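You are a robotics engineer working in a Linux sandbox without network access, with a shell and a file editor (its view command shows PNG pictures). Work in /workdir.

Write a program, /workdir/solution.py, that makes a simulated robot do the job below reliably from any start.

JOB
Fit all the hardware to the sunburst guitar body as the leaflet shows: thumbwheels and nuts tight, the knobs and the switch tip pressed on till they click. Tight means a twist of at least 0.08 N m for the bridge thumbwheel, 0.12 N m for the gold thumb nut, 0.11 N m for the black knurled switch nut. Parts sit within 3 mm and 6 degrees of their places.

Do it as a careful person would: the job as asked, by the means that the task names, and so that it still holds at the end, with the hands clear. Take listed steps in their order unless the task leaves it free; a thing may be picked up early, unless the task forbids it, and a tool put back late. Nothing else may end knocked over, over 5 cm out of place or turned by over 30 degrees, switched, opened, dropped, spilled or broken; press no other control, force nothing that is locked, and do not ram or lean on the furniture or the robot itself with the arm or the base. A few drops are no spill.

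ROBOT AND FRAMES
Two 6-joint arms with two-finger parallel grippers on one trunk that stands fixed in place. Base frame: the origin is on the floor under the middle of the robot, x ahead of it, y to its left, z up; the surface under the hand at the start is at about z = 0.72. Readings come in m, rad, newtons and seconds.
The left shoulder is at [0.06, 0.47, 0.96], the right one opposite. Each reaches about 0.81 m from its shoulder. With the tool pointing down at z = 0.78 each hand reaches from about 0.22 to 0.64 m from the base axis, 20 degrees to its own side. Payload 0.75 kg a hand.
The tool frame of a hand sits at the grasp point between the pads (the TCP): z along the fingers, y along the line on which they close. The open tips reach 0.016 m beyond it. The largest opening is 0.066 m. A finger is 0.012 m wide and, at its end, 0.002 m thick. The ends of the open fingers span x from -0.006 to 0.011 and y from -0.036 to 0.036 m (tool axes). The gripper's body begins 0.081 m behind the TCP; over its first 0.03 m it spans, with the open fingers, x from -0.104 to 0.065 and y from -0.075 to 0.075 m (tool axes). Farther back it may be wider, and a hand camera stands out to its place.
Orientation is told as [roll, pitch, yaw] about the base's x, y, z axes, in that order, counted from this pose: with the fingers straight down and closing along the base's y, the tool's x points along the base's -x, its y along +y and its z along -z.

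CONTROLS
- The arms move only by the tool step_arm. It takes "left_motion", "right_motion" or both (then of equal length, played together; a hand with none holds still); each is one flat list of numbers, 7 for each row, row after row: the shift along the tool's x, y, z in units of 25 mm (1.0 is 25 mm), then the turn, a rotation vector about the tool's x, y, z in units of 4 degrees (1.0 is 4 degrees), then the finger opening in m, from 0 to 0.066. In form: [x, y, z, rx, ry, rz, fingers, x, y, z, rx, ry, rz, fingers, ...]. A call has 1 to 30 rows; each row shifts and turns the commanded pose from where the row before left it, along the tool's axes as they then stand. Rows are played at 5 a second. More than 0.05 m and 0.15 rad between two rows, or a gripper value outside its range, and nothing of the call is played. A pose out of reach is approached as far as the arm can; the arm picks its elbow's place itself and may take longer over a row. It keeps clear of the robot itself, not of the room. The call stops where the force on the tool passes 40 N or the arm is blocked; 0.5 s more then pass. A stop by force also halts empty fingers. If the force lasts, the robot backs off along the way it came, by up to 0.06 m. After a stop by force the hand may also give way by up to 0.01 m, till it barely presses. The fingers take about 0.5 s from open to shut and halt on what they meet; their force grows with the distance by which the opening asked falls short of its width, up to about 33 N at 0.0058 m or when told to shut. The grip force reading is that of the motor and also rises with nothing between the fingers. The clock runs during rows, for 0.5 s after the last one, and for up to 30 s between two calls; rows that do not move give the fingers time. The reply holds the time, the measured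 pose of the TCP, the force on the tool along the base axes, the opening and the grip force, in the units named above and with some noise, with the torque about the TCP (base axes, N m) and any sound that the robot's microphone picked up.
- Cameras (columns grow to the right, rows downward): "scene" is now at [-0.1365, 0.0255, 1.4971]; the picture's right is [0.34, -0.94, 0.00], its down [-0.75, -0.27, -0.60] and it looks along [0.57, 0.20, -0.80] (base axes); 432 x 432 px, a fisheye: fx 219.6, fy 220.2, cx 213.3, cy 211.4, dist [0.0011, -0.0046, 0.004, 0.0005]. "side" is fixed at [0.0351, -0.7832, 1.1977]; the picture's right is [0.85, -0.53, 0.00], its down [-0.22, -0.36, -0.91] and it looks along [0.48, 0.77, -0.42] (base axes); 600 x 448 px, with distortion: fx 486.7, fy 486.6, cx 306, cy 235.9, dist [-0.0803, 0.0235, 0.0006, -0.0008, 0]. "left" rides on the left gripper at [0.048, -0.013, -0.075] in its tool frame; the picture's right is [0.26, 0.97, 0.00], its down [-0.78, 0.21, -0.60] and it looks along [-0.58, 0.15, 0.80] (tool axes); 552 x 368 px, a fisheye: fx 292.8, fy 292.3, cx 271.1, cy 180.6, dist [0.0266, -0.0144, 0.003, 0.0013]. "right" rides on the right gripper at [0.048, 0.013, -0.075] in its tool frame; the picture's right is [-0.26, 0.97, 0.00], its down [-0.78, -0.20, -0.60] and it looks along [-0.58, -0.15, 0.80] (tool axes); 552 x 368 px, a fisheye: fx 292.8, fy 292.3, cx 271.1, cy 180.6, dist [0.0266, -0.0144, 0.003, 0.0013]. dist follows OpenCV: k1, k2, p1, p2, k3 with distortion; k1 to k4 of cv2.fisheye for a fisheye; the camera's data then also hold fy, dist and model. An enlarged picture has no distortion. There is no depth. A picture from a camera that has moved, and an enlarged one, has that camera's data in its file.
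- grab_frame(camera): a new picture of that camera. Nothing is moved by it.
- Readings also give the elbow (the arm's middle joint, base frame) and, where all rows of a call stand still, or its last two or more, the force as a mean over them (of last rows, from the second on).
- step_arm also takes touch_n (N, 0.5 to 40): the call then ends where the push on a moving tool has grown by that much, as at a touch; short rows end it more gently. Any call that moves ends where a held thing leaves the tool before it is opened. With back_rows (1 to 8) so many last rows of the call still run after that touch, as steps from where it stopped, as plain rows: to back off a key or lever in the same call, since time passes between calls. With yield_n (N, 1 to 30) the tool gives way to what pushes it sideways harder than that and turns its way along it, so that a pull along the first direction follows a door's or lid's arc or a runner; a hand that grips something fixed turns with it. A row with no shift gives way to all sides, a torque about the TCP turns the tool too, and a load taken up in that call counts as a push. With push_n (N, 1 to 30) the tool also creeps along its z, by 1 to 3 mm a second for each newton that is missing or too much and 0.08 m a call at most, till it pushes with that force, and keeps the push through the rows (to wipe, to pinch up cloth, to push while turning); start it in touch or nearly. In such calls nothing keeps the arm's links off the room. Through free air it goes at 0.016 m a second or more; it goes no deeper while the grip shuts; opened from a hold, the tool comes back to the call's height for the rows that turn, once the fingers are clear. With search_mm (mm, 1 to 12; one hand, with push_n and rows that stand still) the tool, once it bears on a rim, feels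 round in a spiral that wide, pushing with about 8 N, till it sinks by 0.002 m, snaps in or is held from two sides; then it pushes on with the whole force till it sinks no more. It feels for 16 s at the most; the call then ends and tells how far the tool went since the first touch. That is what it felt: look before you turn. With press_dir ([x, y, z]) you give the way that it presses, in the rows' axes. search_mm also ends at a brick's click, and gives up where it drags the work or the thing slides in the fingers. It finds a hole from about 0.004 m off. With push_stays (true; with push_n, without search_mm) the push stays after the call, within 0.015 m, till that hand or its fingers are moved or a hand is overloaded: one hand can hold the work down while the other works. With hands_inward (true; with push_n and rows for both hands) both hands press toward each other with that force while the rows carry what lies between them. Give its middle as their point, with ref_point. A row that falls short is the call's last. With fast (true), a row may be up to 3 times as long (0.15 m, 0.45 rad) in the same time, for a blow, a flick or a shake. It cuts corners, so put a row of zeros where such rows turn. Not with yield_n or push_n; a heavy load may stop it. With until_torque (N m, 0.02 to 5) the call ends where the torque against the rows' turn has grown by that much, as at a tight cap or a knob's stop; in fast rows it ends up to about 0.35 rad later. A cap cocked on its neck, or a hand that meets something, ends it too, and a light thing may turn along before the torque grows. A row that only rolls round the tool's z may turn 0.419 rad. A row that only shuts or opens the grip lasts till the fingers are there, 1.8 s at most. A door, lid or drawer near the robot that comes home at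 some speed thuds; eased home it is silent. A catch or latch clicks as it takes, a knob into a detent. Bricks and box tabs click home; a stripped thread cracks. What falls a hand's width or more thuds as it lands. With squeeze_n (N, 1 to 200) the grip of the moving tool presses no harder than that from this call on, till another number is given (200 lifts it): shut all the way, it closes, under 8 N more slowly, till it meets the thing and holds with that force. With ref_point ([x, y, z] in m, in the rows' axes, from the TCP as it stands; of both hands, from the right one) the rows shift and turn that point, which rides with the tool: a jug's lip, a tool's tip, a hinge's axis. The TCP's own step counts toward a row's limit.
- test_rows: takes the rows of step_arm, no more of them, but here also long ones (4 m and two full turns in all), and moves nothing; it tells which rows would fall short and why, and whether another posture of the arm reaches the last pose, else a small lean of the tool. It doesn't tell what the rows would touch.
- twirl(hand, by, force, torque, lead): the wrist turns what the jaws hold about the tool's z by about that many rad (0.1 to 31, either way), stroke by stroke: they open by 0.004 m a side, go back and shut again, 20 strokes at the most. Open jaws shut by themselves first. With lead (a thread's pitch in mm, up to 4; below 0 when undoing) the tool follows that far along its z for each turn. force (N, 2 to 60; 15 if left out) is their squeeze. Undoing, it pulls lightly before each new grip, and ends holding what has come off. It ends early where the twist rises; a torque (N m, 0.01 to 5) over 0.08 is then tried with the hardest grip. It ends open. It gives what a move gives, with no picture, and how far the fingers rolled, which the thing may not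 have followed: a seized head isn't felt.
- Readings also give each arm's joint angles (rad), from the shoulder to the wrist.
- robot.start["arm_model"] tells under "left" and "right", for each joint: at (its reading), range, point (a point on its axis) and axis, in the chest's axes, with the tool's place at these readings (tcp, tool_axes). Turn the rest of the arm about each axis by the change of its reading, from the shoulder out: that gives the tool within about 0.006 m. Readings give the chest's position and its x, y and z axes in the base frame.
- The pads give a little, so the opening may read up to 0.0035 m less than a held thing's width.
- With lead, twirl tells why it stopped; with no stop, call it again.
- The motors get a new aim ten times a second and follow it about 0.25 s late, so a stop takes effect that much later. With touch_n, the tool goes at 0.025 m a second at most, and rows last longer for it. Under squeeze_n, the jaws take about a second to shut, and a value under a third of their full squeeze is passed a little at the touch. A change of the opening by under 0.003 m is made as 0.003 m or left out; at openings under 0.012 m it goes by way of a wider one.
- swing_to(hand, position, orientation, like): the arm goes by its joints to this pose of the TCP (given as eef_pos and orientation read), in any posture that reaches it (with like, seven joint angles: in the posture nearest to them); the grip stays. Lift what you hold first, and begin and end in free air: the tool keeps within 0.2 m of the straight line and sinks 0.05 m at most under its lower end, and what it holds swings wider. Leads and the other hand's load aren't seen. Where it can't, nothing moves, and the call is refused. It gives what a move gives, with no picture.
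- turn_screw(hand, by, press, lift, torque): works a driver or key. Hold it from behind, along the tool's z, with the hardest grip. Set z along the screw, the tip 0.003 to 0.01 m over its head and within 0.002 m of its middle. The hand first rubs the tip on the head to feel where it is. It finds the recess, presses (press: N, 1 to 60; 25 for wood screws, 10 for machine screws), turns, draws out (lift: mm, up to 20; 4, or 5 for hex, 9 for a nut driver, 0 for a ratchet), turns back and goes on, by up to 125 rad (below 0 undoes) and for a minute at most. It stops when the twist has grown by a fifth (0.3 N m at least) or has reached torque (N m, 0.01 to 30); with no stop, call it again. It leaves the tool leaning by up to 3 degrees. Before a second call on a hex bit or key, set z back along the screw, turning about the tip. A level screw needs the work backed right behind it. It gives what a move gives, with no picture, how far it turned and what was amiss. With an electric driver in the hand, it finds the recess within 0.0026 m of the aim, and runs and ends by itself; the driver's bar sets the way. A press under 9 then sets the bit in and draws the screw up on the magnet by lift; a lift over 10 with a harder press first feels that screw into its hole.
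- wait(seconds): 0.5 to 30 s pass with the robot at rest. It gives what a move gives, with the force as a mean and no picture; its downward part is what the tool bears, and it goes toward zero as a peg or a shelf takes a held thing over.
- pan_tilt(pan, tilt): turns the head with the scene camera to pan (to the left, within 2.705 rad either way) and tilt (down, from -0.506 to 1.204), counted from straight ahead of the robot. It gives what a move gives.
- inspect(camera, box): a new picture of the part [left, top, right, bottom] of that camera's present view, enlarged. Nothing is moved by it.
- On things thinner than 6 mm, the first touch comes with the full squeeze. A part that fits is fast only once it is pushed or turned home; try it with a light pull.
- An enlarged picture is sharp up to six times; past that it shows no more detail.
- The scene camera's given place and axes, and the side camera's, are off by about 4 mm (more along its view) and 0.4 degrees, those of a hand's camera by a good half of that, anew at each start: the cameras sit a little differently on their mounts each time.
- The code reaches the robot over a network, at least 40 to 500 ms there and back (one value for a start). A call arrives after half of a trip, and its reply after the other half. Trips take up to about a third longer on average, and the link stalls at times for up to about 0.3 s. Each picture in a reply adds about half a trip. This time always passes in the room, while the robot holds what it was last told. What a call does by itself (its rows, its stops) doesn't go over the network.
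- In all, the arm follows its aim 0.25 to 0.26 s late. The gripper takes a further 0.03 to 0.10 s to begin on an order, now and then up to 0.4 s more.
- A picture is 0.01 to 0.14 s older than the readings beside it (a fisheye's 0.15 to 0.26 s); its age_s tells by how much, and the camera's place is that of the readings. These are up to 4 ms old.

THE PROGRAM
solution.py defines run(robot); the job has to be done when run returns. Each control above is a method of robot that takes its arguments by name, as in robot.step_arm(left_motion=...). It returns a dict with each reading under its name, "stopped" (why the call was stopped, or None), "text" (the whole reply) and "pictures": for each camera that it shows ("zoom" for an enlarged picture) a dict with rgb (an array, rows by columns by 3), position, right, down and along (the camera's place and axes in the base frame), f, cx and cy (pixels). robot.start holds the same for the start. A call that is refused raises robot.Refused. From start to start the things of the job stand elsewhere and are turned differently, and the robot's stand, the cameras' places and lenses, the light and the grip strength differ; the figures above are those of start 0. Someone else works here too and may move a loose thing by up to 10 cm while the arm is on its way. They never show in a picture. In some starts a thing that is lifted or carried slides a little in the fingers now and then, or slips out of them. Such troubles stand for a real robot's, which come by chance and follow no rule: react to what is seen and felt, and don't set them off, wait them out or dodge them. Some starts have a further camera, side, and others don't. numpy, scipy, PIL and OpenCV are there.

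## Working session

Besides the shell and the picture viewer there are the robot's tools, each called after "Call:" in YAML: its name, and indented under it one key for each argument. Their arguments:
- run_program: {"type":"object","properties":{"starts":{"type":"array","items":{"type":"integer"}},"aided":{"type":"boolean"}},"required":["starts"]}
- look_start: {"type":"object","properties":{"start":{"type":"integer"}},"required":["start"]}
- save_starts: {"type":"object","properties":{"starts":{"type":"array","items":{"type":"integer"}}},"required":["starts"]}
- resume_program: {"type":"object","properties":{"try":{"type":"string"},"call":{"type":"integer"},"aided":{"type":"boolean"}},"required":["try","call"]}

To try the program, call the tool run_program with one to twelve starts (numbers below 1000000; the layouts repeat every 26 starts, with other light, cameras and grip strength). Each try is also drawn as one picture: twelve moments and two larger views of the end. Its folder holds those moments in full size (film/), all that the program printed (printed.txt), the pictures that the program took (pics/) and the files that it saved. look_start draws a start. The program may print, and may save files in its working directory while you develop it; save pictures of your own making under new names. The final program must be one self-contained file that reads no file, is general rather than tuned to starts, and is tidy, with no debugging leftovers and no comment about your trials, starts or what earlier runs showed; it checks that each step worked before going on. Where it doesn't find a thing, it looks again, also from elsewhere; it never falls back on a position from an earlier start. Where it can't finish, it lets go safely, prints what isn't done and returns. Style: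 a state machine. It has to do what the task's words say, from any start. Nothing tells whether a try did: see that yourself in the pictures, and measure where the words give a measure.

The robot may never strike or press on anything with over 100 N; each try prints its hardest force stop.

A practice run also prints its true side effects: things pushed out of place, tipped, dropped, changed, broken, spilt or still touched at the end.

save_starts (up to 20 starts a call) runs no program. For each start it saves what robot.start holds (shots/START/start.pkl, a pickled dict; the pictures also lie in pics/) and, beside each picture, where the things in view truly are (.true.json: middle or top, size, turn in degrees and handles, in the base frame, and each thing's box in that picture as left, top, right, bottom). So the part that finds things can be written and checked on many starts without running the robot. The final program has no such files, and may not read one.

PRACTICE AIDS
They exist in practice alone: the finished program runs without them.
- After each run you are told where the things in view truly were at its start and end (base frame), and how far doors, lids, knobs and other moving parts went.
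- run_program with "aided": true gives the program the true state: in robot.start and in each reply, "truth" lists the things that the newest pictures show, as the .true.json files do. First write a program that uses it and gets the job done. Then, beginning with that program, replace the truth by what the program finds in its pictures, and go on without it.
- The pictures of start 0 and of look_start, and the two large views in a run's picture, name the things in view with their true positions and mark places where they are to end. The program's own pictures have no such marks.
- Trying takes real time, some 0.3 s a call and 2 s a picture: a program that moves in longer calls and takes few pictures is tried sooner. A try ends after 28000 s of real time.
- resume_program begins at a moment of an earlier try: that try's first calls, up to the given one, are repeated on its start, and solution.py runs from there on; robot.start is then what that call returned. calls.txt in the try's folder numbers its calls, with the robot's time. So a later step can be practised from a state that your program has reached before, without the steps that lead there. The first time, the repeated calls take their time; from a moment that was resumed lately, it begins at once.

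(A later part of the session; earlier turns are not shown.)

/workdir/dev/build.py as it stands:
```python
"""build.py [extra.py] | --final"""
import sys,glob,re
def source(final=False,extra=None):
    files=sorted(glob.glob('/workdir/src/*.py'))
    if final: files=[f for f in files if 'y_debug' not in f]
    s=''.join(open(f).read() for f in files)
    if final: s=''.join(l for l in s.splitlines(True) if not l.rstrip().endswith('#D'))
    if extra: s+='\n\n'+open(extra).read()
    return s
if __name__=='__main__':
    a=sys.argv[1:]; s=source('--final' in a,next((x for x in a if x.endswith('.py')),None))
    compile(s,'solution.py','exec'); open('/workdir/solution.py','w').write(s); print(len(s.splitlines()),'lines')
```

```bash
cd /workdir && cat src/j_plan.py
```

```text
# ---------------------------------------------------------------- planning grasps

REACH, HOVER, STOP_COST, BLOCKED = 0.598, 0.03, 3.0, 20.0
JOINT_MARGINS = np.array([0.1, 0.025, 0.05, 0.1, 0.1, 0.1])
TILTS = np.array([0, 8, 15, 22, 28, 34, 40, 46, 52, -10, -20, -28, -35]) * DEG
SIDE_TILTS = np.r_[48, 55, 61, 75:150:7.5, -45:-150:-7.5] * DEG
SKEWS = (0, -16, 16, -30, 30, -45, 45, -58, 58)
HAND_BODY = Shape()
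HAND_BODY.solid(box_core(86, 75, (-18, 0)), 0, -125, -76)
HAND_CORNERS = np.array([(x, y, z) for x in np.linspace(-104, 68, 5) for y in (-75, 0, 75) for z in (-76, -125)]) * MM
HAND_OUTLINE = np.array([(x, side * y, z) for side in (-1, 1) for x, y, z in (
    (-60, 76, -76), (66, 76, -76), (-114, 72, -115), (40, 72, -115), (-55, 0, -190), (55, 0, -190),
    (-39, 39, -190), (39, 39, -190), (0, 55, -190), (3, 36, 16))]) * MM


@functools.lru_cache(maxsize=80)
def finger_points(gap):
    """Points on the fingers, their tips a gap (mm) apart."""
    sections, points = np.array(FINGER)[::-1], []
    for z in (16, 13, 10, 6, 1, -5, -13, -24, -33, -42, -60):
        low, high, inner, outer = (np.interp(z, sections[:, 0], column) for column in sections[:, 1:].T)
        for y in (inner, outer) if z < 16 else (outer,):
            points += [(x, side * (y + gap / 2), z) for side in (-1, 1)
                       for x in np.linspace(low, high, 4 if z > 0 else 6)]
    return np.array(points) * MM


class Grasp:
    """A way to hold a part: the tool's pose in the part's frame, the width between the fingers, a handicap.

    Only an exact grasp serves to fit the part. One that squares may be made askew: the fingers turn the part.
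    """

    def __init__(self, tool, width, handicap=0.0, exact=True, squares=False):
        self.tool, self.width, self.handicap, self.exact, self.squares = tool, width, handicap, exact, squares


def skewed_width(kind, skew):
    return kind.grip_width / np.cos(skew) + 12 * MM * abs(np.tan(skew))


@functools.lru_cache(maxsize=None)
def grasps_of(kind):
    """Grasps from above; for a long part also off its middle, for one that can lie also from the side."""
    grasps, width = [], kind.grip_width
    for tilt in TILTS:
        x, beyond = 3.2 + 5 * np.clip(tilt / (38 * DEG), -1, 1), max(0, tilt / DEG - 38) / 10
        corner = max((8.2 - x) * math.sin(tilt), (x + 1.8) * math.sin(-tilt))
        tool = hand_pose((beyond * MM, 0, kind.grip_low + corner * MM), 0, tilt) @ shift(-x * MM, 0, -16 * MM)
        grasps.append(Grasp(tool, width, exact=tilt > -15 * DEG or not kind.slender, squares=not kind.round))
        for along in () if kind.round else (-12, 12, -23):
            grasps.append(Grasp(shift(along * MM) @ tool, width, abs(along) / 12, abs(along) < 15))
        for side in (-1, 1) if kind.name == "pickup ring" and tilt > 10 * DEG else ():
            grasps.append(Grasp(pose(rot_z(side * math.pi / 2), (40.1 * MM, 0, 0)) @ tool, 8.4 * MM, 2, False))
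    return grasps + (side_grasps if kind.round else flank_grasps)(kind) * (len(kind.leans) > 1)


def side_grasps(kind):
    """Grasps on a round part that may lie on its side: across it at any slant, or by its ends."""
    grasps, width = [], kind.grip_width
    for tilt in SIDE_TILTS:
        depth = min(kind.half[0] - 1.5 * MM, 5.5 * MM) - 5 * MM * abs(math.cos(tilt))
        exact = abs(tilt) < 70 * DEG and not kind.slender
        height = kind.grip_low + 5 * MM * abs(math.sin(tilt)) if abs(tilt) < 70 * DEG else min(kind.height / 2, 8.5 * MM)
        tool = hand_pose((depth * np.sign(tilt), 0, height), 0, tilt) @ shift(-3.2 * MM, 0, -16 * MM)
        grasps.append(Grasp(tool, width, 0.3, exact))
    for depth, spin, handicap in ((min(kind.half[0] - 1.5 * MM, 5.5 * MM), 0, 2), (2 * MM, -0.7, 3), (2 * MM, 0.7, 3),
                                  (6.5 * MM - kind.half[0], 0, 4)):
        tool = pose(rot_z(spin)) @ hand_pose((depth, 0, kind.height / 2), 0, math.pi / 2)
        grasps += [Grasp(tool @ pose(rot_z(side * math.pi / 2)) @ shift(-3.2 * MM, 0, -16 * MM), kind.height, handicap, False)
                   for side in (-1, 1)]
    return grasps


def flank_grasps(kind):
    """Grasps on the top and the bottom of a long part that lies on its side."""
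    side = pose(rot((-math.pi / 2, 0, 0)), kind.middle)
    return [Grasp(side @ hand_pose((0, 0, height * MM), bearing, tilt) @ shift(-3.2 * MM, 0, -16 * MM), kind.height, handicap, False)
            for height, handicap in ((-1.5, 0), (1, 2)) for bearing in (0, math.pi) for tilt in np.array([0, 15, 30, -15, -30]) * DEG]


def pushers_of(kind):
    """Ways of resting the fingertips, a little apart and leaning sideways, astride the top of a part."""
    return [Grasp(hand_pose((-2.4 * MM * math.sin(tilt), 0, kind.height - (5 - 3.9 * math.cos(tilt)) * MM), 0, tilt)
                  @ pose(rot_z(side * math.pi / 2)) @ shift(-3.2 * MM, 0, -16 * MM), 0.0)
            for tilt in TILTS[:8] for side in (-1, 1)]


def spins(kind, T, picking):
    """The poses of a part that look alike or, if picking, lie askew to those; their slopes and their skews."""
    if not kind.round:
        turns, skews = np.array([(turn, skew * DEG) for turn in (0, math.pi) for skew in SKEWS
                                 if not skew or picking and lean(T) < 0.6]).T
        return np.array([T @ pose(rot_z(turn)) for turn in turns + skews]), 0 * skews, skews
    level = math.atan2(T[2, 1], T[2, 0])
    poses = np.array([T @ pose(rot_z(level + turn * DEG)) for turn in range(0, 360, 15)])
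    poses = poses[abs(poses[:, 2, 1]) < 0.28]
    return poses, abs(poses[:, 2, 1]), np.zeros(len(poses))


def posture_costs(arm, T):
    """How awkward poses of the tool are for an arm; infinite where they are out of its reach."""
    chain, joints = arm.chain, arm.joints_for(T)
    stretch = np.maximum(chain.stretch(T), chain.stretch(raised(T, HOVER)))
    spare = (np.minimum(joints - chain.range[:, 0], chain.range[:, 1] - joints) / JOINT_MARGINS).min(-1)
    tilt = np.arccos(np.clip(-T[..., 2, 2], -1, 1)) / DEG
    unsteady = 0.25 / (1 - (np.minimum(stretch, REACH) / (chain.upper + chain.fore)) ** 2)
    cost = (tilt / 25) ** 2 + 0.1 * joints[..., 5] ** 2 + np.maximum(0, unsteady - 1.25) + np.maximum(0, 3 - spare)
    return np.where((0.2 < stretch) & (stretch < REACH) & (spare > 1) & (joints[..., 4] > 0.3) & (tilt < 64), cost, np.inf)


def elbow_room(arm, T):
    """How much nearer to its own body the robot would let a pose of the tool come."""
    read = arm.chain.forward(arm.joints_for(T))
    points = carry(read, HAND_OUTLINE)
    return (points[points[:, 2] < 0.88, 0] - 0.16).min(initial=read[0, 3] - arm.chain.hand * read[0, 2] - 0.18)


class Room:
    """What a hand has to keep clear of near a point."""

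    def __init__(self, world, point, but=None):
        self.world, self.things, rim = world, Solids(), np.pad(BODY_OUTLINE * MM, ((0, 0), (0, 1)))
        points = [carry(world.body(), np.vstack([world.fittings.edges[::12, :3], rim]))]
        if np.linalg.norm(point - world.body()[:3, 3]) < 0.3:
            self.things.add(world.fittings.solids, world.body())
        for part in world.parts:
            T = world.pose_of(part)
            if part is not but:
                points.append(carry(T, part.kind.skin[::12]))
                if np.linalg.norm(T[:3, 3] - point) < 0.07 + part.kind.radius:
                    self.things.add([part.kind.hull], T)
        self.points = np.vstack(points)
        self.bulk = Solids().add(HAND_BODY.solids, np.eye(4))

    def cost(self, arm, T, gap):
        """Nothing where the hand has plenty of room, much where it touches a thing, infinite where it cannot be.

        A pose like one in which something went wrong costs more, so that the next try is made in another way.
        """
        fingers, corners = carry(T, finger_points(round(gap / MM))), carry(T, HAND_CORNERS)
        points = np.vstack([fingers, corners])
        heights = points[:, 2] - self.world.support(points, 1)
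        brushes = heights.min() < 0.2 * MM
        x, _, z = carry(inv(self.world.board()), points).T
        spare = elbow_room(arm, T) / MM if T[0, 3] < 0.42 else math.inf
        if (brushes and (points[:, 2] - self.world.support(points, -2)).min() < -1.5 * MM
                or (x - 0.4 * z).max() > LEAFLET_FOOT or spare < 0):
            return math.inf
        bulk = min(heights[len(fingers):].min(), self.bulk.distance(carry(inv(T), self.points)).min()) / MM
        room = self.things.distance(fingers).min() / MM
        snags = sum(math.exp(-np.square(apart(T, snag) / np.repeat((0.04, 0.45), 3)).sum()) for snag in self.world.snags)
        cramped = (max(0, 5 - room) ** 2 + max(0, 12 - bulk)) / 8 + max(0, 25 - spare) ** 2 / 25 + min(2.5 * snags, 8)
        return cramped + BLOCKED * ((room < 0.3) + 0.5 * brushes + 2 * (bulk < 0))


class Hold:
    """An arm's grasp on a part in one pose: its cost, the fingers' opening, their skew, and the ends of a stroke."""

    def __init__(self, cost=math.inf, arm=None, grasp=None, pose=None, gap=None, skew=0.0, bearings=None):
        self.cost, self.arm, self.grasp, self.pose = cost, arm, grasp, pose
        self.gap, self.skew, self.bearings = gap, skew, bearings


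class Stop:
    """A pose in which a part lies or is to lie, in the frame of the board or the body."""

    def __init__(self, world, part, parent, local, step=None):
        self.world, self.kind, self.parent, self.local, self.step = world, part.kind, parent, local, step
        self.room, self.to_go = Room(world, self.pose()[:3, 3], part), 0.0 if step else math.inf

    def pose(self):
        return self.world.frame(self.parent) @ self.local

    def holds(self, arm, grasps, picking=False):
        """The best hold on the part here for each grasp, with its pose in the same frame as this stop's."""
        poses, slopes, skews = spins(self.kind, self.pose(), picking)
        costs = posture_costs(arm, poses @ np.array([grasp.tool for grasp in grasps])[:, None])
        holds = []
        for grasp, row in zip(grasps, (2 if self.step else 1) * costs + 8 * slopes + 6 * abs(skews)):
            row[(skews != 0) & (not grasp.squares)] = math.inf
            if self.step and not grasp.exact or row.min() == math.inf:
                holds.append(Hold())
            elif self.step and self.step.pitch:
                holds.append(self.stroke(arm, grasp))
            else:
                holds.append(self.hold(arm, grasp, poses, skews, row))
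        return holds

    def hold(self, arm, grasp, poses, skews, costs):
        best = Hold()
        for i in np.argsort(costs):
            width = skewed_width(self.kind, skews[i]) if skews[i] else grasp.width
            for rank, spare in enumerate((6,) if self.step else (12, 7)):
                gap = min(width + spare * MM, OPEN)
                if costs[i] + 0.8 * rank < best.cost - 0.05 and gap > width + 5 * MM:
                    cost = costs[i] + 0.8 * rank + self.room.cost(arm, poses[i] @ grasp.tool, gap)
                    if cost < best.cost:
                        best = Hold(cost, arm, grasp, inv(self.world.frame(self.parent)) @ poses[i], gap, skews[i])
        return best

    def stroke(self, arm, grasp):
        """The hold at the start of the best stroke by which a grasp can tighten the part: long, but not awkward."""
        bearings, gap = np.arange(360, -360, -6) * DEG, grasp.width + 8 * MM
        tools = self.world.body() @ np.array([pose(rot_z(bearing), self.local[:3, 3]) for bearing in bearings[:60]]) @ grasp.tool
        costs = np.tile([cost + (self.room.cost(arm, T, gap) if cost < math.inf else 0)
                         for T, cost in zip(tools, posture_costs(arm, tools))], 2)
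        best, run = [], []
        for i, cost in enumerate(costs):
            run = run + [i] if cost < BLOCKED else []
            best = max(best, run, key=len)
        if len(best) < 5:
            return Hold()
        price = lambda run: 0.9 * costs[run].mean() + 0.6 * costs[run].max() + 0.3 * self.step.turns * 60 / (len(run) - 1)
        best = min((best[trim:len(best) - trim] for trim in range(max(0, len(best) - 48) // 2, (len(best) - 3) // 2)), key=price)
        first, last = bearings[best[0]], bearings[best[-1]]
        return Hold(price(best), arm, grasp, pose(rot_z(first), self.local[:3, 3]), gap, 0.0, (first, last))


def free_places(world, part, parent, points, poses, count):
    """Stops for a part at the first few points, well apart, where one of its poses finds level and empty ground."""
    kind, frame, stops, used = part.kind, world.frame(parent), [], []
    taken = Solids().add(world.fittings.solids, world.body())
    for other in world.parts:
        if other is not part:
            taken.add([other.kind.hull], world.pose_of(other))
    hole = carry(world.body(), np.r_[JACK_HOLE, 0] * MM)
    footprint = outline(box_core(*(kind.half - kind.half[1]) / MM), kind.radius / MM if kind.round else kind.half[1] / MM, 6)
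    footprint = np.c_[np.vstack([footprint[:, :2], (0, 0)]), np.ones(len(footprint) + 1)] * MM
    for point in points:
        if len(used) < count and all(np.linalg.norm(point - other) > 0.03 for other in used):
            before = len(stops)
            for turn, leaning in poses:
                spots = carry(frame @ pose(rot_z(turn), point), footprint)
                middle = spots[-1] + (spots - spots[-1]) * (1.0 if kind.round else 0.7)
                level = min(world.support(middle + step).min() for step in ball(np.zeros(3), 8 * MM)) > frame[2, 3] - MM
                if level and taken.distance(spots).min() > 13 * MM and np.linalg.norm(spots - hole, axis=1).min() > 15 * MM:
                    stops.append(Stop(world, part, parent, resting(kind, point, turn, leaning)))
            used += [point] * (len(stops) > before)
    return stops


class Route:
    """The ways of bringing a part to its place: straight, or by setting it down for another hand or grasp."""

    def __init__(self, world, arms, part, step):
        self.world, self.arms, self.part, self.grasps = world, arms, part, grasps_of(part.kind)
        self.goal = Stop(world, part, "body", step.place(step.release), step)
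        self.stops, self.table = [self.goal], {}

    def costs(self, arm, stop, picking=False):
        """For each grasp, the cost of setting the part down at a stop, or of picking it up there."""
        key = arm, stop, picking and not self.part.kind.round
        if key not in self.table:
            self.table[key] = np.array([hold.cost for hold in stop.holds(arm, self.grasps, picking)])
        return self.table[key]

    def onward(self, arm, but=None):
        """For each grasp, the cost from holding the part in it to having it fitted."""
        costs = [self.costs(arm, stop) + stop.to_go for stop in self.stops if stop is not but]
        return np.min(costs, 0) + [grasp.handicap for grasp in self.grasps]

    def add_stops(self):
        """Adds places on the body that both arms reach, and places on the board in front of the nearer arm.

        A long part that lies on its side is let go on its edge, tipped so far that it falls upright.
        """
        world, kind, T = self.world, self.part.kind, self.world.pose_of(self.part)
        away = lambda parent, grid, arm: np.linalg.norm((carry(world.frame(parent), grid) - arm.chain.shoulder)[:, :2], axis=1)
        upright = [(turn * DEG, 0.0) for turn in ((0,) if kind.round else (0, 20, -20, 40, -40, 65, -65, 90))]
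        grid = np.mgrid[-150:151:10, -200:201:10, 0:1].reshape(3, -1).T * MM
        grid = grid[depth_in_body(grid[:, :2] / MM) > 22]
        on_body = grid[np.argsort(np.max([away("body", grid, arm) for arm in self.arms], 0))]
        self.stops += free_places(world, self.part, "body", on_body, upright, 4)
        arm = min(self.arms, key=lambda arm: abs(arm.chain.shoulder[1] - T[1, 3]))
        grid = np.mgrid[-150:151:12, 270:431:12, 0:1].reshape(3, -1).T * (MM, math.copysign(MM, arm.chain.shoulder[1]), 0)
        grid = grid[np.argsort(abs(away("board", grid, arm) - 0.4) + 0.5 * abs(abs(grid[:, 1]) - 0.35))]
        lying = [(turn * DEG, kind.leans[1]) for turn in range(0, 360, 60) if lean(T) > 0.8 and kind.round and len(kind.leans) > 1]
        self.stops += free_places(world, self.part, "board", grid, upright + lying, 2)
        for stop in self.stops[1:] * 3:
            stop.to_go = STOP_COST + min((self.onward(arm, stop) + self.costs(arm, stop, True)).min() for arm in self.arms)
        if lean(T) > 0.8 and not kind.round:
            tipped = [(turn * DEG, min(math.atan2(kind.half[1], kind.middle[2]) - 3 * DEG, 45 * DEG)) for turn in range(0, 360, 30)]
            for stop in free_places(world, self.part, "board", grid, tipped, 2) + free_places(world, self.part, "body", on_body, tipped, 4):
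                stop.to_go = STOP_COST + 4 * (stop.parent == "body")
                self.stops.append(stop)

    def first_hold(self):
        """The hold by which to pick the part up, or None."""
        start = Stop(self.world, self.part, self.part.parent, self.part.local)
        holds = [hold for arm in self.arms for hold in start.holds(arm, self.grasps, True)]
        total = lambda: np.concatenate([self.onward(arm) for arm in self.arms]) + [hold.cost for hold in holds]
        if total().min() > STOP_COST + 2 and len(self.stops) == 1:
            self.add_stops()
        self.cost = total().min()  #D
        return holds[total().argmin()] if total().min() < math.inf else None

    def next_stop(self, arm, grasp, set_down=False):
        """Where an arm that has the part in a grasp should take it, and the hold there; None if there is nowhere."""
        if len(self.stops) == 1 and (set_down or self.goal.holds(arm, [grasp])[0].cost > BLOCKED):
            self.add_stops()
        ways = [(stop, stop.holds(arm, [grasp])[0]) for stop in self.stops[set_down:]]
        ways = [(stop, hold) for stop, hold in ways if hold.cost < math.inf]
        return min(ways, key=lambda way: way[1].cost + min(way[0].to_go, 1e3), default=None)
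```

```bash
cd /workdir; ls; wc -l src/*.py; cat dev/go.sh; cat dev/hooks.py; ls runs | tail -15
```

```text
dev
pics
runs
shots
solution.py
src
start0
    16 src/a_head.py
   134 src/b_geometry.py
   194 src/c_shape.py
   299 src/d_models.py
   275 src/e_vision.py
   268 src/f_world.py
   195 src/g_arm.py
   253 src/h_find.py
    71 src/i_survey.py
   306 src/j_plan.py
   336 src/k_handle.py
   352 src/l_job.py
    86 src/y_debug.py
  2785 total
#!/bin/bash
# go.sh 'DEV dict' [extra code file]
cd /workdir; echo "DEV = $1" > /tmp/devx.py; [ -n "$2" ] && cat $2 >> /tmp/devx.py; python3 dev/build.py /tmp/devx.py; python3 -m pyflakes solution.py 2>/dev/null | head
_carry = Job.carry
def _dev_carry(self):
    arm, name, n = self.arm, self.part.kind.name, experiment()
    if name in FLAT.get(n, []):
        FLAT[n].remove(name); see_held(arm, self.part); trace("DEV put aside"); self.put_aside(); return State.PLAN
    todo = DROP.get(n, {})
    if name in todo:
        share = todo.pop(name); world = self.world; here = arm.tool()
        goal = here.copy(); goal[:2, 3] += share * (world.body()[:2, 3] - (0.06, 0) - here[:2, 3]); goal[2, 3] = world.body()[2, 3] + 0.06
        up = here.copy(); up[2, 3] = goal[2, 3]
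        arm.play(arm.line(up) + arm.line(goal, start=up)); load = arm.load
        arm.let_go(arm.gap + 6 * MM); arm.play([], 0.0, rest=2, touching=True); arm.load = load
        trace("DEV dropped at", (inv(world.board()) @ world.pose_of(self.part))[:3, 3] * 1e3); raise Mishap("dev drop")
    return _carry(self)
Job.carry = _dev_carry
_plan = Job.plan
def _dev_plan(self):
    kind = self.step.kind
    if ODD and self.part not in self.world.parts:
        self.examine(kind)
        odd = [p for p in self.world.loose(kind) if lean(p.local) > 10 * DEG]
        if sum(p.kind is kind for p in self.world.parts) < COUNTS[kind.name] and self.tries == 0:
            self.last_seen = carry(self.world.board(), np.array([-0.15, -0.33, 0])); self.part = None
            return State.SEARCH
        if odd and not any(p.parent == "body" for p in self.world.loose(kind)): self.part = odd[0]
    return _plan(self)
Job.plan = _dev_plan
031_start95
031_start97
031_start99
032_start108
032_start110
032_start114
032_start116
032_start117
032_start124
032_start125
032_start126
032_start127
032_start138
032_start151
032_start155
```

```bash
cd /workdir; df -h . | tail -1; ls runs/032_start108 runs/026_start*/ | head -30; cat src/l_job.py
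```

```text
/dev/vda        252G  6.9G   75G   9% /
runs/026_start28/:
calls.txt
film.png
log.txt
o
printed.txt
solution.py
v

runs/026_start29/:
calls.txt
film.png
log.txt
o
printed.txt
solution.py
v

runs/026_start30/:
calls.txt
film.png
log.txt
o
printed.txt
solution.py
v

runs/026_start32/:
calls.txt
film.png


# ---------------------------------------------------------------- the job

class Step:
    """One part to fit. Its underside meets the seat at entry, slides to release, and is home at final (mm)."""

    def __init__(self, name, at, entry, release, final=None, pitch=0.0, twist=0.0, aside=0.0):
        self.kind, self.at, self.aside = KINDS[name], np.array(at) * MM, aside * MM
        self.pitch, self.twist = pitch * MM, twist
        self.entry, self.release, self.final = entry * MM, release * MM, (release if final is None else final) * MM
        self.clicks, self.snug, self.shallow = name.endswith(("knob", "tip")), name.endswith("tip"), entry - release < 2
        self.turns = (self.release - self.final) / self.pitch if pitch else 0

    def place(self, z, turn=0.0):
        return pose(rot_z(turn), (*self.at, z))

    def offset(self, T):
        return np.linalg.norm(T[:2, 3] - self.at)

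    def seat(self, world):
        return carry(world.body(), np.r_[self.at, max(self.final, 0)])

    def takes(self, z, offset, attempt):
        """Whether a tap that left the part at this height and offset has got it onto its seat."""
        if self.snug:
            return self.release - 3 * MM < z < self.entry - 0.3 * MM and offset < 1.7 * MM
        if self.shallow:
            return z < self.entry + MM and offset < 0.8 * MM + 0.05 * attempt * MM + np.clip(self.entry - z, 0, MM)
        return offset < 2 * MM and self.entry - z > 0.8 * MM + 1.2 * max(0, offset - 0.8 * MM)

    def seats(self, T):
        """Whether a part that was let go is on its seat: home or, if it has to be fastened, ready for that."""
        top = self.entry + (1.5 if self.shallow else -1.3) * MM if self.pitch or self.clicks else self.final + 2.5 * MM
        if self.kind.round:
            return T[2, 3] < top and self.offset(T) < 0.6 * self.kind.half[0] and lean(T) < 10 * DEG
        return T[2, 3] < top and self.offset(T) < 2.8 * MM and max(lean(T), abs(wrap(heading(T), math.pi))) < 5 * DEG


STEPS = (*(Step("thumbwheel", at, 21.1, 4.2, 1.8, pitch=0.75, twist=0.11) for at in POSTS),
         Step("tailpiece", (0, STUDS[0][1]), 22.1, 3.0, aside=28),
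         Step("bridge", (0, POSTS[0][1]), 21.1, 8.0, aside=28),
         *(Step("thumb nut", at, 22.1, 21.3, 15.0, pitch=1.0, twist=0.13) for at in STUDS),
         *(Step(name, cavity[:2], 0, -CAVITY_DEPTH)
           for name, cavity in zip(("black pickup", "copper coil", "cream pickup"), CAVITIES)),
         *(Step("pickup ring", cavity[:2], 12.7, 0) for cavity in (CAVITIES[0], CAVITIES[2])),
         Step("coil cover", (0, 0), 12.4, 0),
         *(Step(name, at, 13.2, 4.9, 2.4) for name, at in zip(("amber knob",) * 2 + ("black knob",) * 2, POTS)),
         Step("jack", JACK_HOLE, 0, -18),
         Step("washer", SWITCH, 9.1, 6.5, 0),
         Step("switch nut", SWITCH, 9.1, 7.4, 1.6, pitch=1.0, twist=0.12),
         Step("switch tip", SWITCH, 23.1, 20.5, 13.9))

State = enum.Enum("State", "SURVEY NEXT PLAN SEARCH PICK CARRY INSERT PRESS RELEASE CHECK REGRIP SCREW RECOVER GIVE_UP DONE")


class Job:
    """The state machine. Each state is the method of its name, which gives the state that follows."""

    TRIES = 20

    def __init__(self, robot):
        self.world = World(robot.start)
        self.arms = [Arm(robot, self.world, side) for side in SIDES]
        self.head, self.arm, self.steps = Head(robot, self.world), self.arms[0], list(STEPS)
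        self.step = self.part = self.route = self.hold = self.thread = self.last_seen = None
        self.tries, self.doubts, self.felt = 0, 0, False
        self.steps = dev_steps(self.steps)  #D

    def run(self):
        state = State.SURVEY
        while state is not State.DONE:
            self.tries += state in (State.PICK, State.SEARCH, State.REGRIP, State.RECOVER)
            if self.tries > self.TRIES + (3 * self.thread.turns if self.thread else 0):
                state = State.GIVE_UP
            note_state(self, state)  #D
            try:
                state = getattr(self, state.name.lower())()
            except Exception as mishap:
                print("%s: %s" % (self.step.kind.name if self.step else "survey", mishap))
                note_mishap(self, state, mishap)  #D
                if state in (State.PICK, State.INSERT, State.REGRIP):
                    self.world.snags.append(self.arm.tool())
                state = State.DONE if state is State.GIVE_UP else State.RECOVER

    def use(self, arm):
        """Makes an arm the working one, after parking the other."""
        if arm is not self.arm:
            travel(self.arm, park_pose(self.arm))
        self.arm = arm
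        return arm

    def tiles(self, spots, distance):
        """Pictures round points, each taken by the nearer arm and turned by an angle from its bearing."""
        tiles = []
        for point, turn in spots:
            for arm in sorted(self.arms, key=lambda arm: np.linalg.norm(arm.chain.shoulder - point)):
                T = vantage(arm, point, distance, arm.bearing(point) + turn * DEG)
                if T is not None:
                    tiles.append(take_tile(self.use(arm), T, point))
                    break
        return tiles

    def scan(self, spots, distance, kinds):
        tiles = self.tiles(spots, distance)
        if tiles:
            take_stock(self.world, tiles, kinds)
            take_stock(self.world, tiles, doubtful(self.world), thorough=True)
        note_stock(self.world)  #D

    def examine(self, kind):
        """Looks closely, from two sides, at each find of a kind that is unsure or does not stand upright."""
        world = self.world
        for _ in range(3):
            unsure = [part for part in world.loose(kind) if not part.find.examined
                      and (part.find.quality < SURE or lean(part.local) > 10 * DEG)]
            if unsure:
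                point = carry(world.pose_of(unsure[0]), kind.middle)
                self.scan([(point, -70), (point, 70)], 0.22, [kind])
                for part in world.loose(kind):
                    part.find.examined |= np.linalg.norm(world.pose_of(part)[:3, 3] - point) < 0.04

    def survey(self):
        world = self.world
        for arm in self.arms:
            arm.play(arm.sweep(park_pose(arm)))
        world.take_in(self.head.turn_to(world.body()[:3, 3]))
        world.take_in(self.head.picture(carry(world.board(), np.c_[box_core(200, 250), np.zeros(4)] * MM)))
        for arm in self.arms:
            if not calibrate(self.use(arm)):
                raise Mishap("the %s hand does not see the body" % arm.side)
        rows = ((0.12, 0.34), (0.03, 0.38), (-0.06, 0.34), (-0.15, 0.38))
        spots = [(carry(world.board(), np.array([x, side * y, 0])), 0) for side in (-1, 1) for x, y in rows]
        self.last_seen = spots[1][0]
        self.scan(spots, 0.33, list(KINDS.values()))
        return State.NEXT

    def next(self):
        if not self.steps:
            self.park()
            print("All the hardware is fitted.")
            return State.DONE
        self.step, self.part, self.thread, self.tries = self.steps.pop(0), None, None, 0
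        for arm in self.arms:
            arm.clicked = False
        self.world.snags, self.world.misses = [], []
        self.world.loosen("body", (0.7 * MM, 0.7 * MM, 0.25 * DEG))
        return State.PLAN

    def plan(self):
        if self.part not in self.world.parts:
            self.examine(self.step.kind)
        parts = [self.part] if self.part in self.world.parts else self.world.loose(self.step.kind)
        for self.part in sorted(parts, key=lambda part: (part.parent != "body", lean(part.local) > 10 * DEG)):
            self.route = Route(self.world, self.arms, self.part, self.step)
            self.hold = self.route.first_hold()
            note_plan(self)  #D
            if self.hold:
                return State.PICK
            self.world.misses.append((self.part.kind, carry(self.world.pose_of(self.part), self.part.kind.middle)))
        return State.SEARCH

    def search(self):
        """Looks for the part where it was last seen, then ever farther from there, then from other sides."""
        world, kind, part = self.world, self.step.kind, self.part
        if part in world.parts:
            self.last_seen = carry(world.pose_of(part), kind.middle)
            world.parts.remove(part)
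        self.part = world.tracked = None
        near = np.r_[self.last_seen[:2], world.support(self.last_seen[None])]
        batches = [[(near + (0.03, 0, 0), -50), (near - (0.03, 0, 0), 50)]]
        for turn, xs, ys in ((0, (0.11, -0.02, -0.15), np.arange(-2, 3) * 0.18), (80, (0.16, 0.04, -0.08, -0.2), np.arange(-3, 4) * 0.17)):
            grid = carry(world.board(), np.array([(x, y, 0) for x in xs for y in ys]))
            grid[:, 2] = world.support(grid)
            grid = grid[np.argsort(np.linalg.norm(grid - near, axis=1))]
            batches += [[(point, turn) for point in sorted(grid[i:i + 4], key=lambda p: p[1])] for i in range(0, len(grid), 4)]
        for batch in batches:
            self.scan(batch, 0.31, [kind])
            self.examine(kind)
            if sum(other.kind is kind for other in world.parts) == COUNTS[kind.name]:
                return State.PLAN
        if part and part.parent == "body" and self.thread and self.step.offset(part.local) < 6 * MM:
            world.parts.append(part)
            self.part, self.doubts = part, 2
            return State.REGRIP
        if world.loose(kind):
            return State.PLAN
        shunned, world.misses = world.misses, []
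        return State.SEARCH if shunned else State.GIVE_UP

    def pick(self):
        world, part, hold = self.world, self.part, self.hold
        arm, planned = self.use(hold.arm), lambda: world.frame(part.parent) @ hold.pose
        found = lambda: aligned(part.kind, world.pose_of(part), planned()) @ pose(rot_z(hold.skew))
        self.last_seen, self.thread, self.doubts, self.felt = found()[:3, 3], Thread(self.step), 0, False
        travel(arm, raised(planned() @ hold.grasp.tool, HOVER), hold.gap)
        look(arm)
        view = close_up(arm, around(world, part, carry(world.pose_of(part), part.kind.middle)))
        if see_lying(world, view, part) < max(0.25, (0.46 if part.parent == "board" else 0.34) - 0.04 * self.tries):
            world.misses.append((part.kind, carry(planned(), part.kind.middle)))
            return State.SEARCH
        moved = apart(planned(), found())
        if np.linalg.norm(moved[:3]) > 5 * MM or np.linalg.norm(moved[3:]) > 10 * DEG:
            return State.PLAN
        close_in(arm, part, lambda: found() @ hold.grasp.tool)
        take_hold(arm, part, hold.grasp, hold.skew)
        rise(arm)
        return State.CARRY

    def carry(self):
        arm, part, planned = self.arm, self.part, self.hold.grasp
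        look(arm, around(self.world, part), HELD)
        trace("HELD", arm.gap * 1e3, apart(inv(planned.tool), part.local) * 1e3, part.quality)  #D
        way = (self.route.next_stop(arm, Grasp(inv(part.local), planned.width, exact=planned.exact))
               or self.route.next_stop(arm, planned))
        if way is None:
            return State.GIVE_UP
        stop, self.hold = way
        trace("WAY", "goal" if stop.step else stop.parent, self.hold.cost, stop.to_go, self.hold.pose[:3, 3] * 1e3)  #D
        if stop is self.route.goal:
            return State.INSERT
        set_down(arm, part, stop.parent, self.hold)
        return State.PLAN

    def insert(self):
        arm, part, step = self.arm, self.part, self.step
        insert(arm, part, step, heading(self.hold.pose))
        tool = inv(part.local)
        self.world.track(part, spread(np.array([0.4, 0.4, 1.5]), 1), "body")
        if step.pitch:
            stroke(arm, self.thread, tool, self.hold.bearings)
        return State.PRESS if step.clicks else State.RELEASE

    def press(self):
        press(self.arm, self.step)
        return State.RELEASE

    def release(self):
        step, local = self.step, self.part.local
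        self.arm.let_go(self.hold.gap)
        rise(self.arm)
        if self.fastened() or not (step.pitch or step.clicks) and local[2, 3] < step.release + 2 * MM:
            local[2, 3] = step.final
        return State.CHECK

    def fastened(self):
        return self.thread.tight() if self.step.pitch else self.step.clicks and self.arm.clicked

    def check(self):
        """Looks at the part on its seat, and decides whether it is home, needs more work, or has to be taken again."""
        part, step, caught = self.part, self.step, self.thread.caught()
        if caught:
            part.local = step.place(self.thread.height(math.inf))
        seen = see_seated(self.arm, part, step, SEATED[:1] if caught else SEATED)
        if seen and part.local[2, 3] < step.final - 4 * MM and step.offset(part.local) < 8 * MM:
            seen, part.local = False, step.place(step.release, heading(part.local))
        note_check(self, seen)  #D
        if seen and step.pitch and part.quality > 0.6 and step.offset(part.local) < MM:
            self.thread.spun_to(part.local[2, 3])
        if not self.fastened():
            if self.doubts >= (4 if seen else 2) and not caught:
                return State.SEARCH
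            if seen and not caught and (step.snug or not step.seats(part.local)):
                return State.PLAN
            if step.pitch or step.clicks or not (seen or self.felt):
                return State.REGRIP
        home = step.place(step.final, heading(part.local))
        if not part.kind.round:
            home[:2, 3] = part.local[:2, 3]
        self.world.count_as_fitted(part, home)
        print("Fitted: %s" % step.kind.name)
        return State.NEXT

    def regrip(self):
        """Goes back to the part on its seat: to press on its top, or to grip and turn it or feel that it is there."""
        world, part, step = self.world, self.part, self.step
        height = lambda: self.thread.height() if step.pitch else part.local[2, 3]
        stop = Stop(world, part, "body", step.place(height()), step)
        on_top = step.clicks and not step.snug
        grasps = (pushers_of if on_top else grasps_of)(part.kind)
        holds = [hold for arm in self.arms for hold in stop.holds(arm, grasps)]
        hold = min(holds, key=lambda hold: hold.cost + (hold.grasp.handicap + 0.5 * (hold.arm is not self.arm) if hold.arm else 0))
        if hold.arm is None:
            return State.SEARCH
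        arm, self.hold = self.use(hold.arm), hold
        note_plan(self)  #D
        goal = lambda: world.body() @ step.place(height(), heading(hold.pose)) @ hold.grasp.tool
        travel(arm, raised(goal(), HOVER), hold.gap)
        see_seated(arm, part, step, SEATED[:1])
        close_in(arm, part, lambda: raised(goal(), 4 * MM * on_top))
        self.doubts += 1
        if on_top:
            arm.go(raised(goal(), -2.5 * MM), 0.002, rest=1, touching=True)
            note_picture(arm, part)  #D
            return State.PRESS
        arm.close_on(hold.grasp.width)
        self.doubts, self.felt = 0, True
        return State.SCREW if step.pitch else State.PRESS if step.clicks else State.RELEASE

    def screw(self):
        screw_down(self.arm, self.part, self.thread, self.hold)
        rise(self.arm)
        return State.CHECK if self.fastened() else State.PLAN

    def recover(self):
        """Gets clear after a mishap, and finds out where the part is."""
        world, arm, part, step = self.world, self.arm, self.part, self.step
        if step is None:
            return State.SURVEY
        held, self.felt = part in world.parts and part.parent == arm.side, False
        world.loosen("body", (2 * MM, 2 * MM, 0.7 * DEG))
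        if held and arm.holds() and not (step.clicks and arm.clicked) and lifts(arm):
            look(arm)
            if look(arm, around(world, part), HELD) and len(world.snags) % 3 < 2:
                return State.CARRY
            self.put_aside()
            return State.SEARCH
        if held:
            world.track(part, spread(3, 8), "body")
        arm.let_go(max(arm.opening, arm.gap + 8 * MM, step.kind.grip_width + 6 * MM))
        rise(arm)
        if part not in world.parts or part.parent != "body" or step.offset(part.local) > (25 if held else 6) * MM:
            return State.SEARCH
        if held:
            part.local, self.doubts = step.place(step.release, math.pi * round(heading(part.local) / math.pi)), 1
            T = vantage(arm, step.seat(world), 0.18, heading(arm.tool() @ pose(DOWN)))
            if T is not None:
                travel(arm, T, OPEN)
        return State.CHECK

    def put_aside(self):
        way = self.route.next_stop(self.arm, self.hold.grasp, True)
        if way:
            set_down(self.arm, self.part, way[0].parent, way[1])

    def park(self):
        for arm in self.arms:
            travel(arm, park_pose(arm))

    def give_up(self):
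        print("Not done: " + ", ".join(step.kind.name for step in [self.step] + self.steps if step))
        if self.part and self.part.parent == self.arm.side:
            self.put_aside()
        self.arm.let_go(max(self.arm.opening, self.arm.gap + 6 * MM))
        rise(self.arm)
        if dev_go_on(self): return State.NEXT  #D
        self.park()
        return State.DONE


def run(robot):
    Job(robot).run()
```

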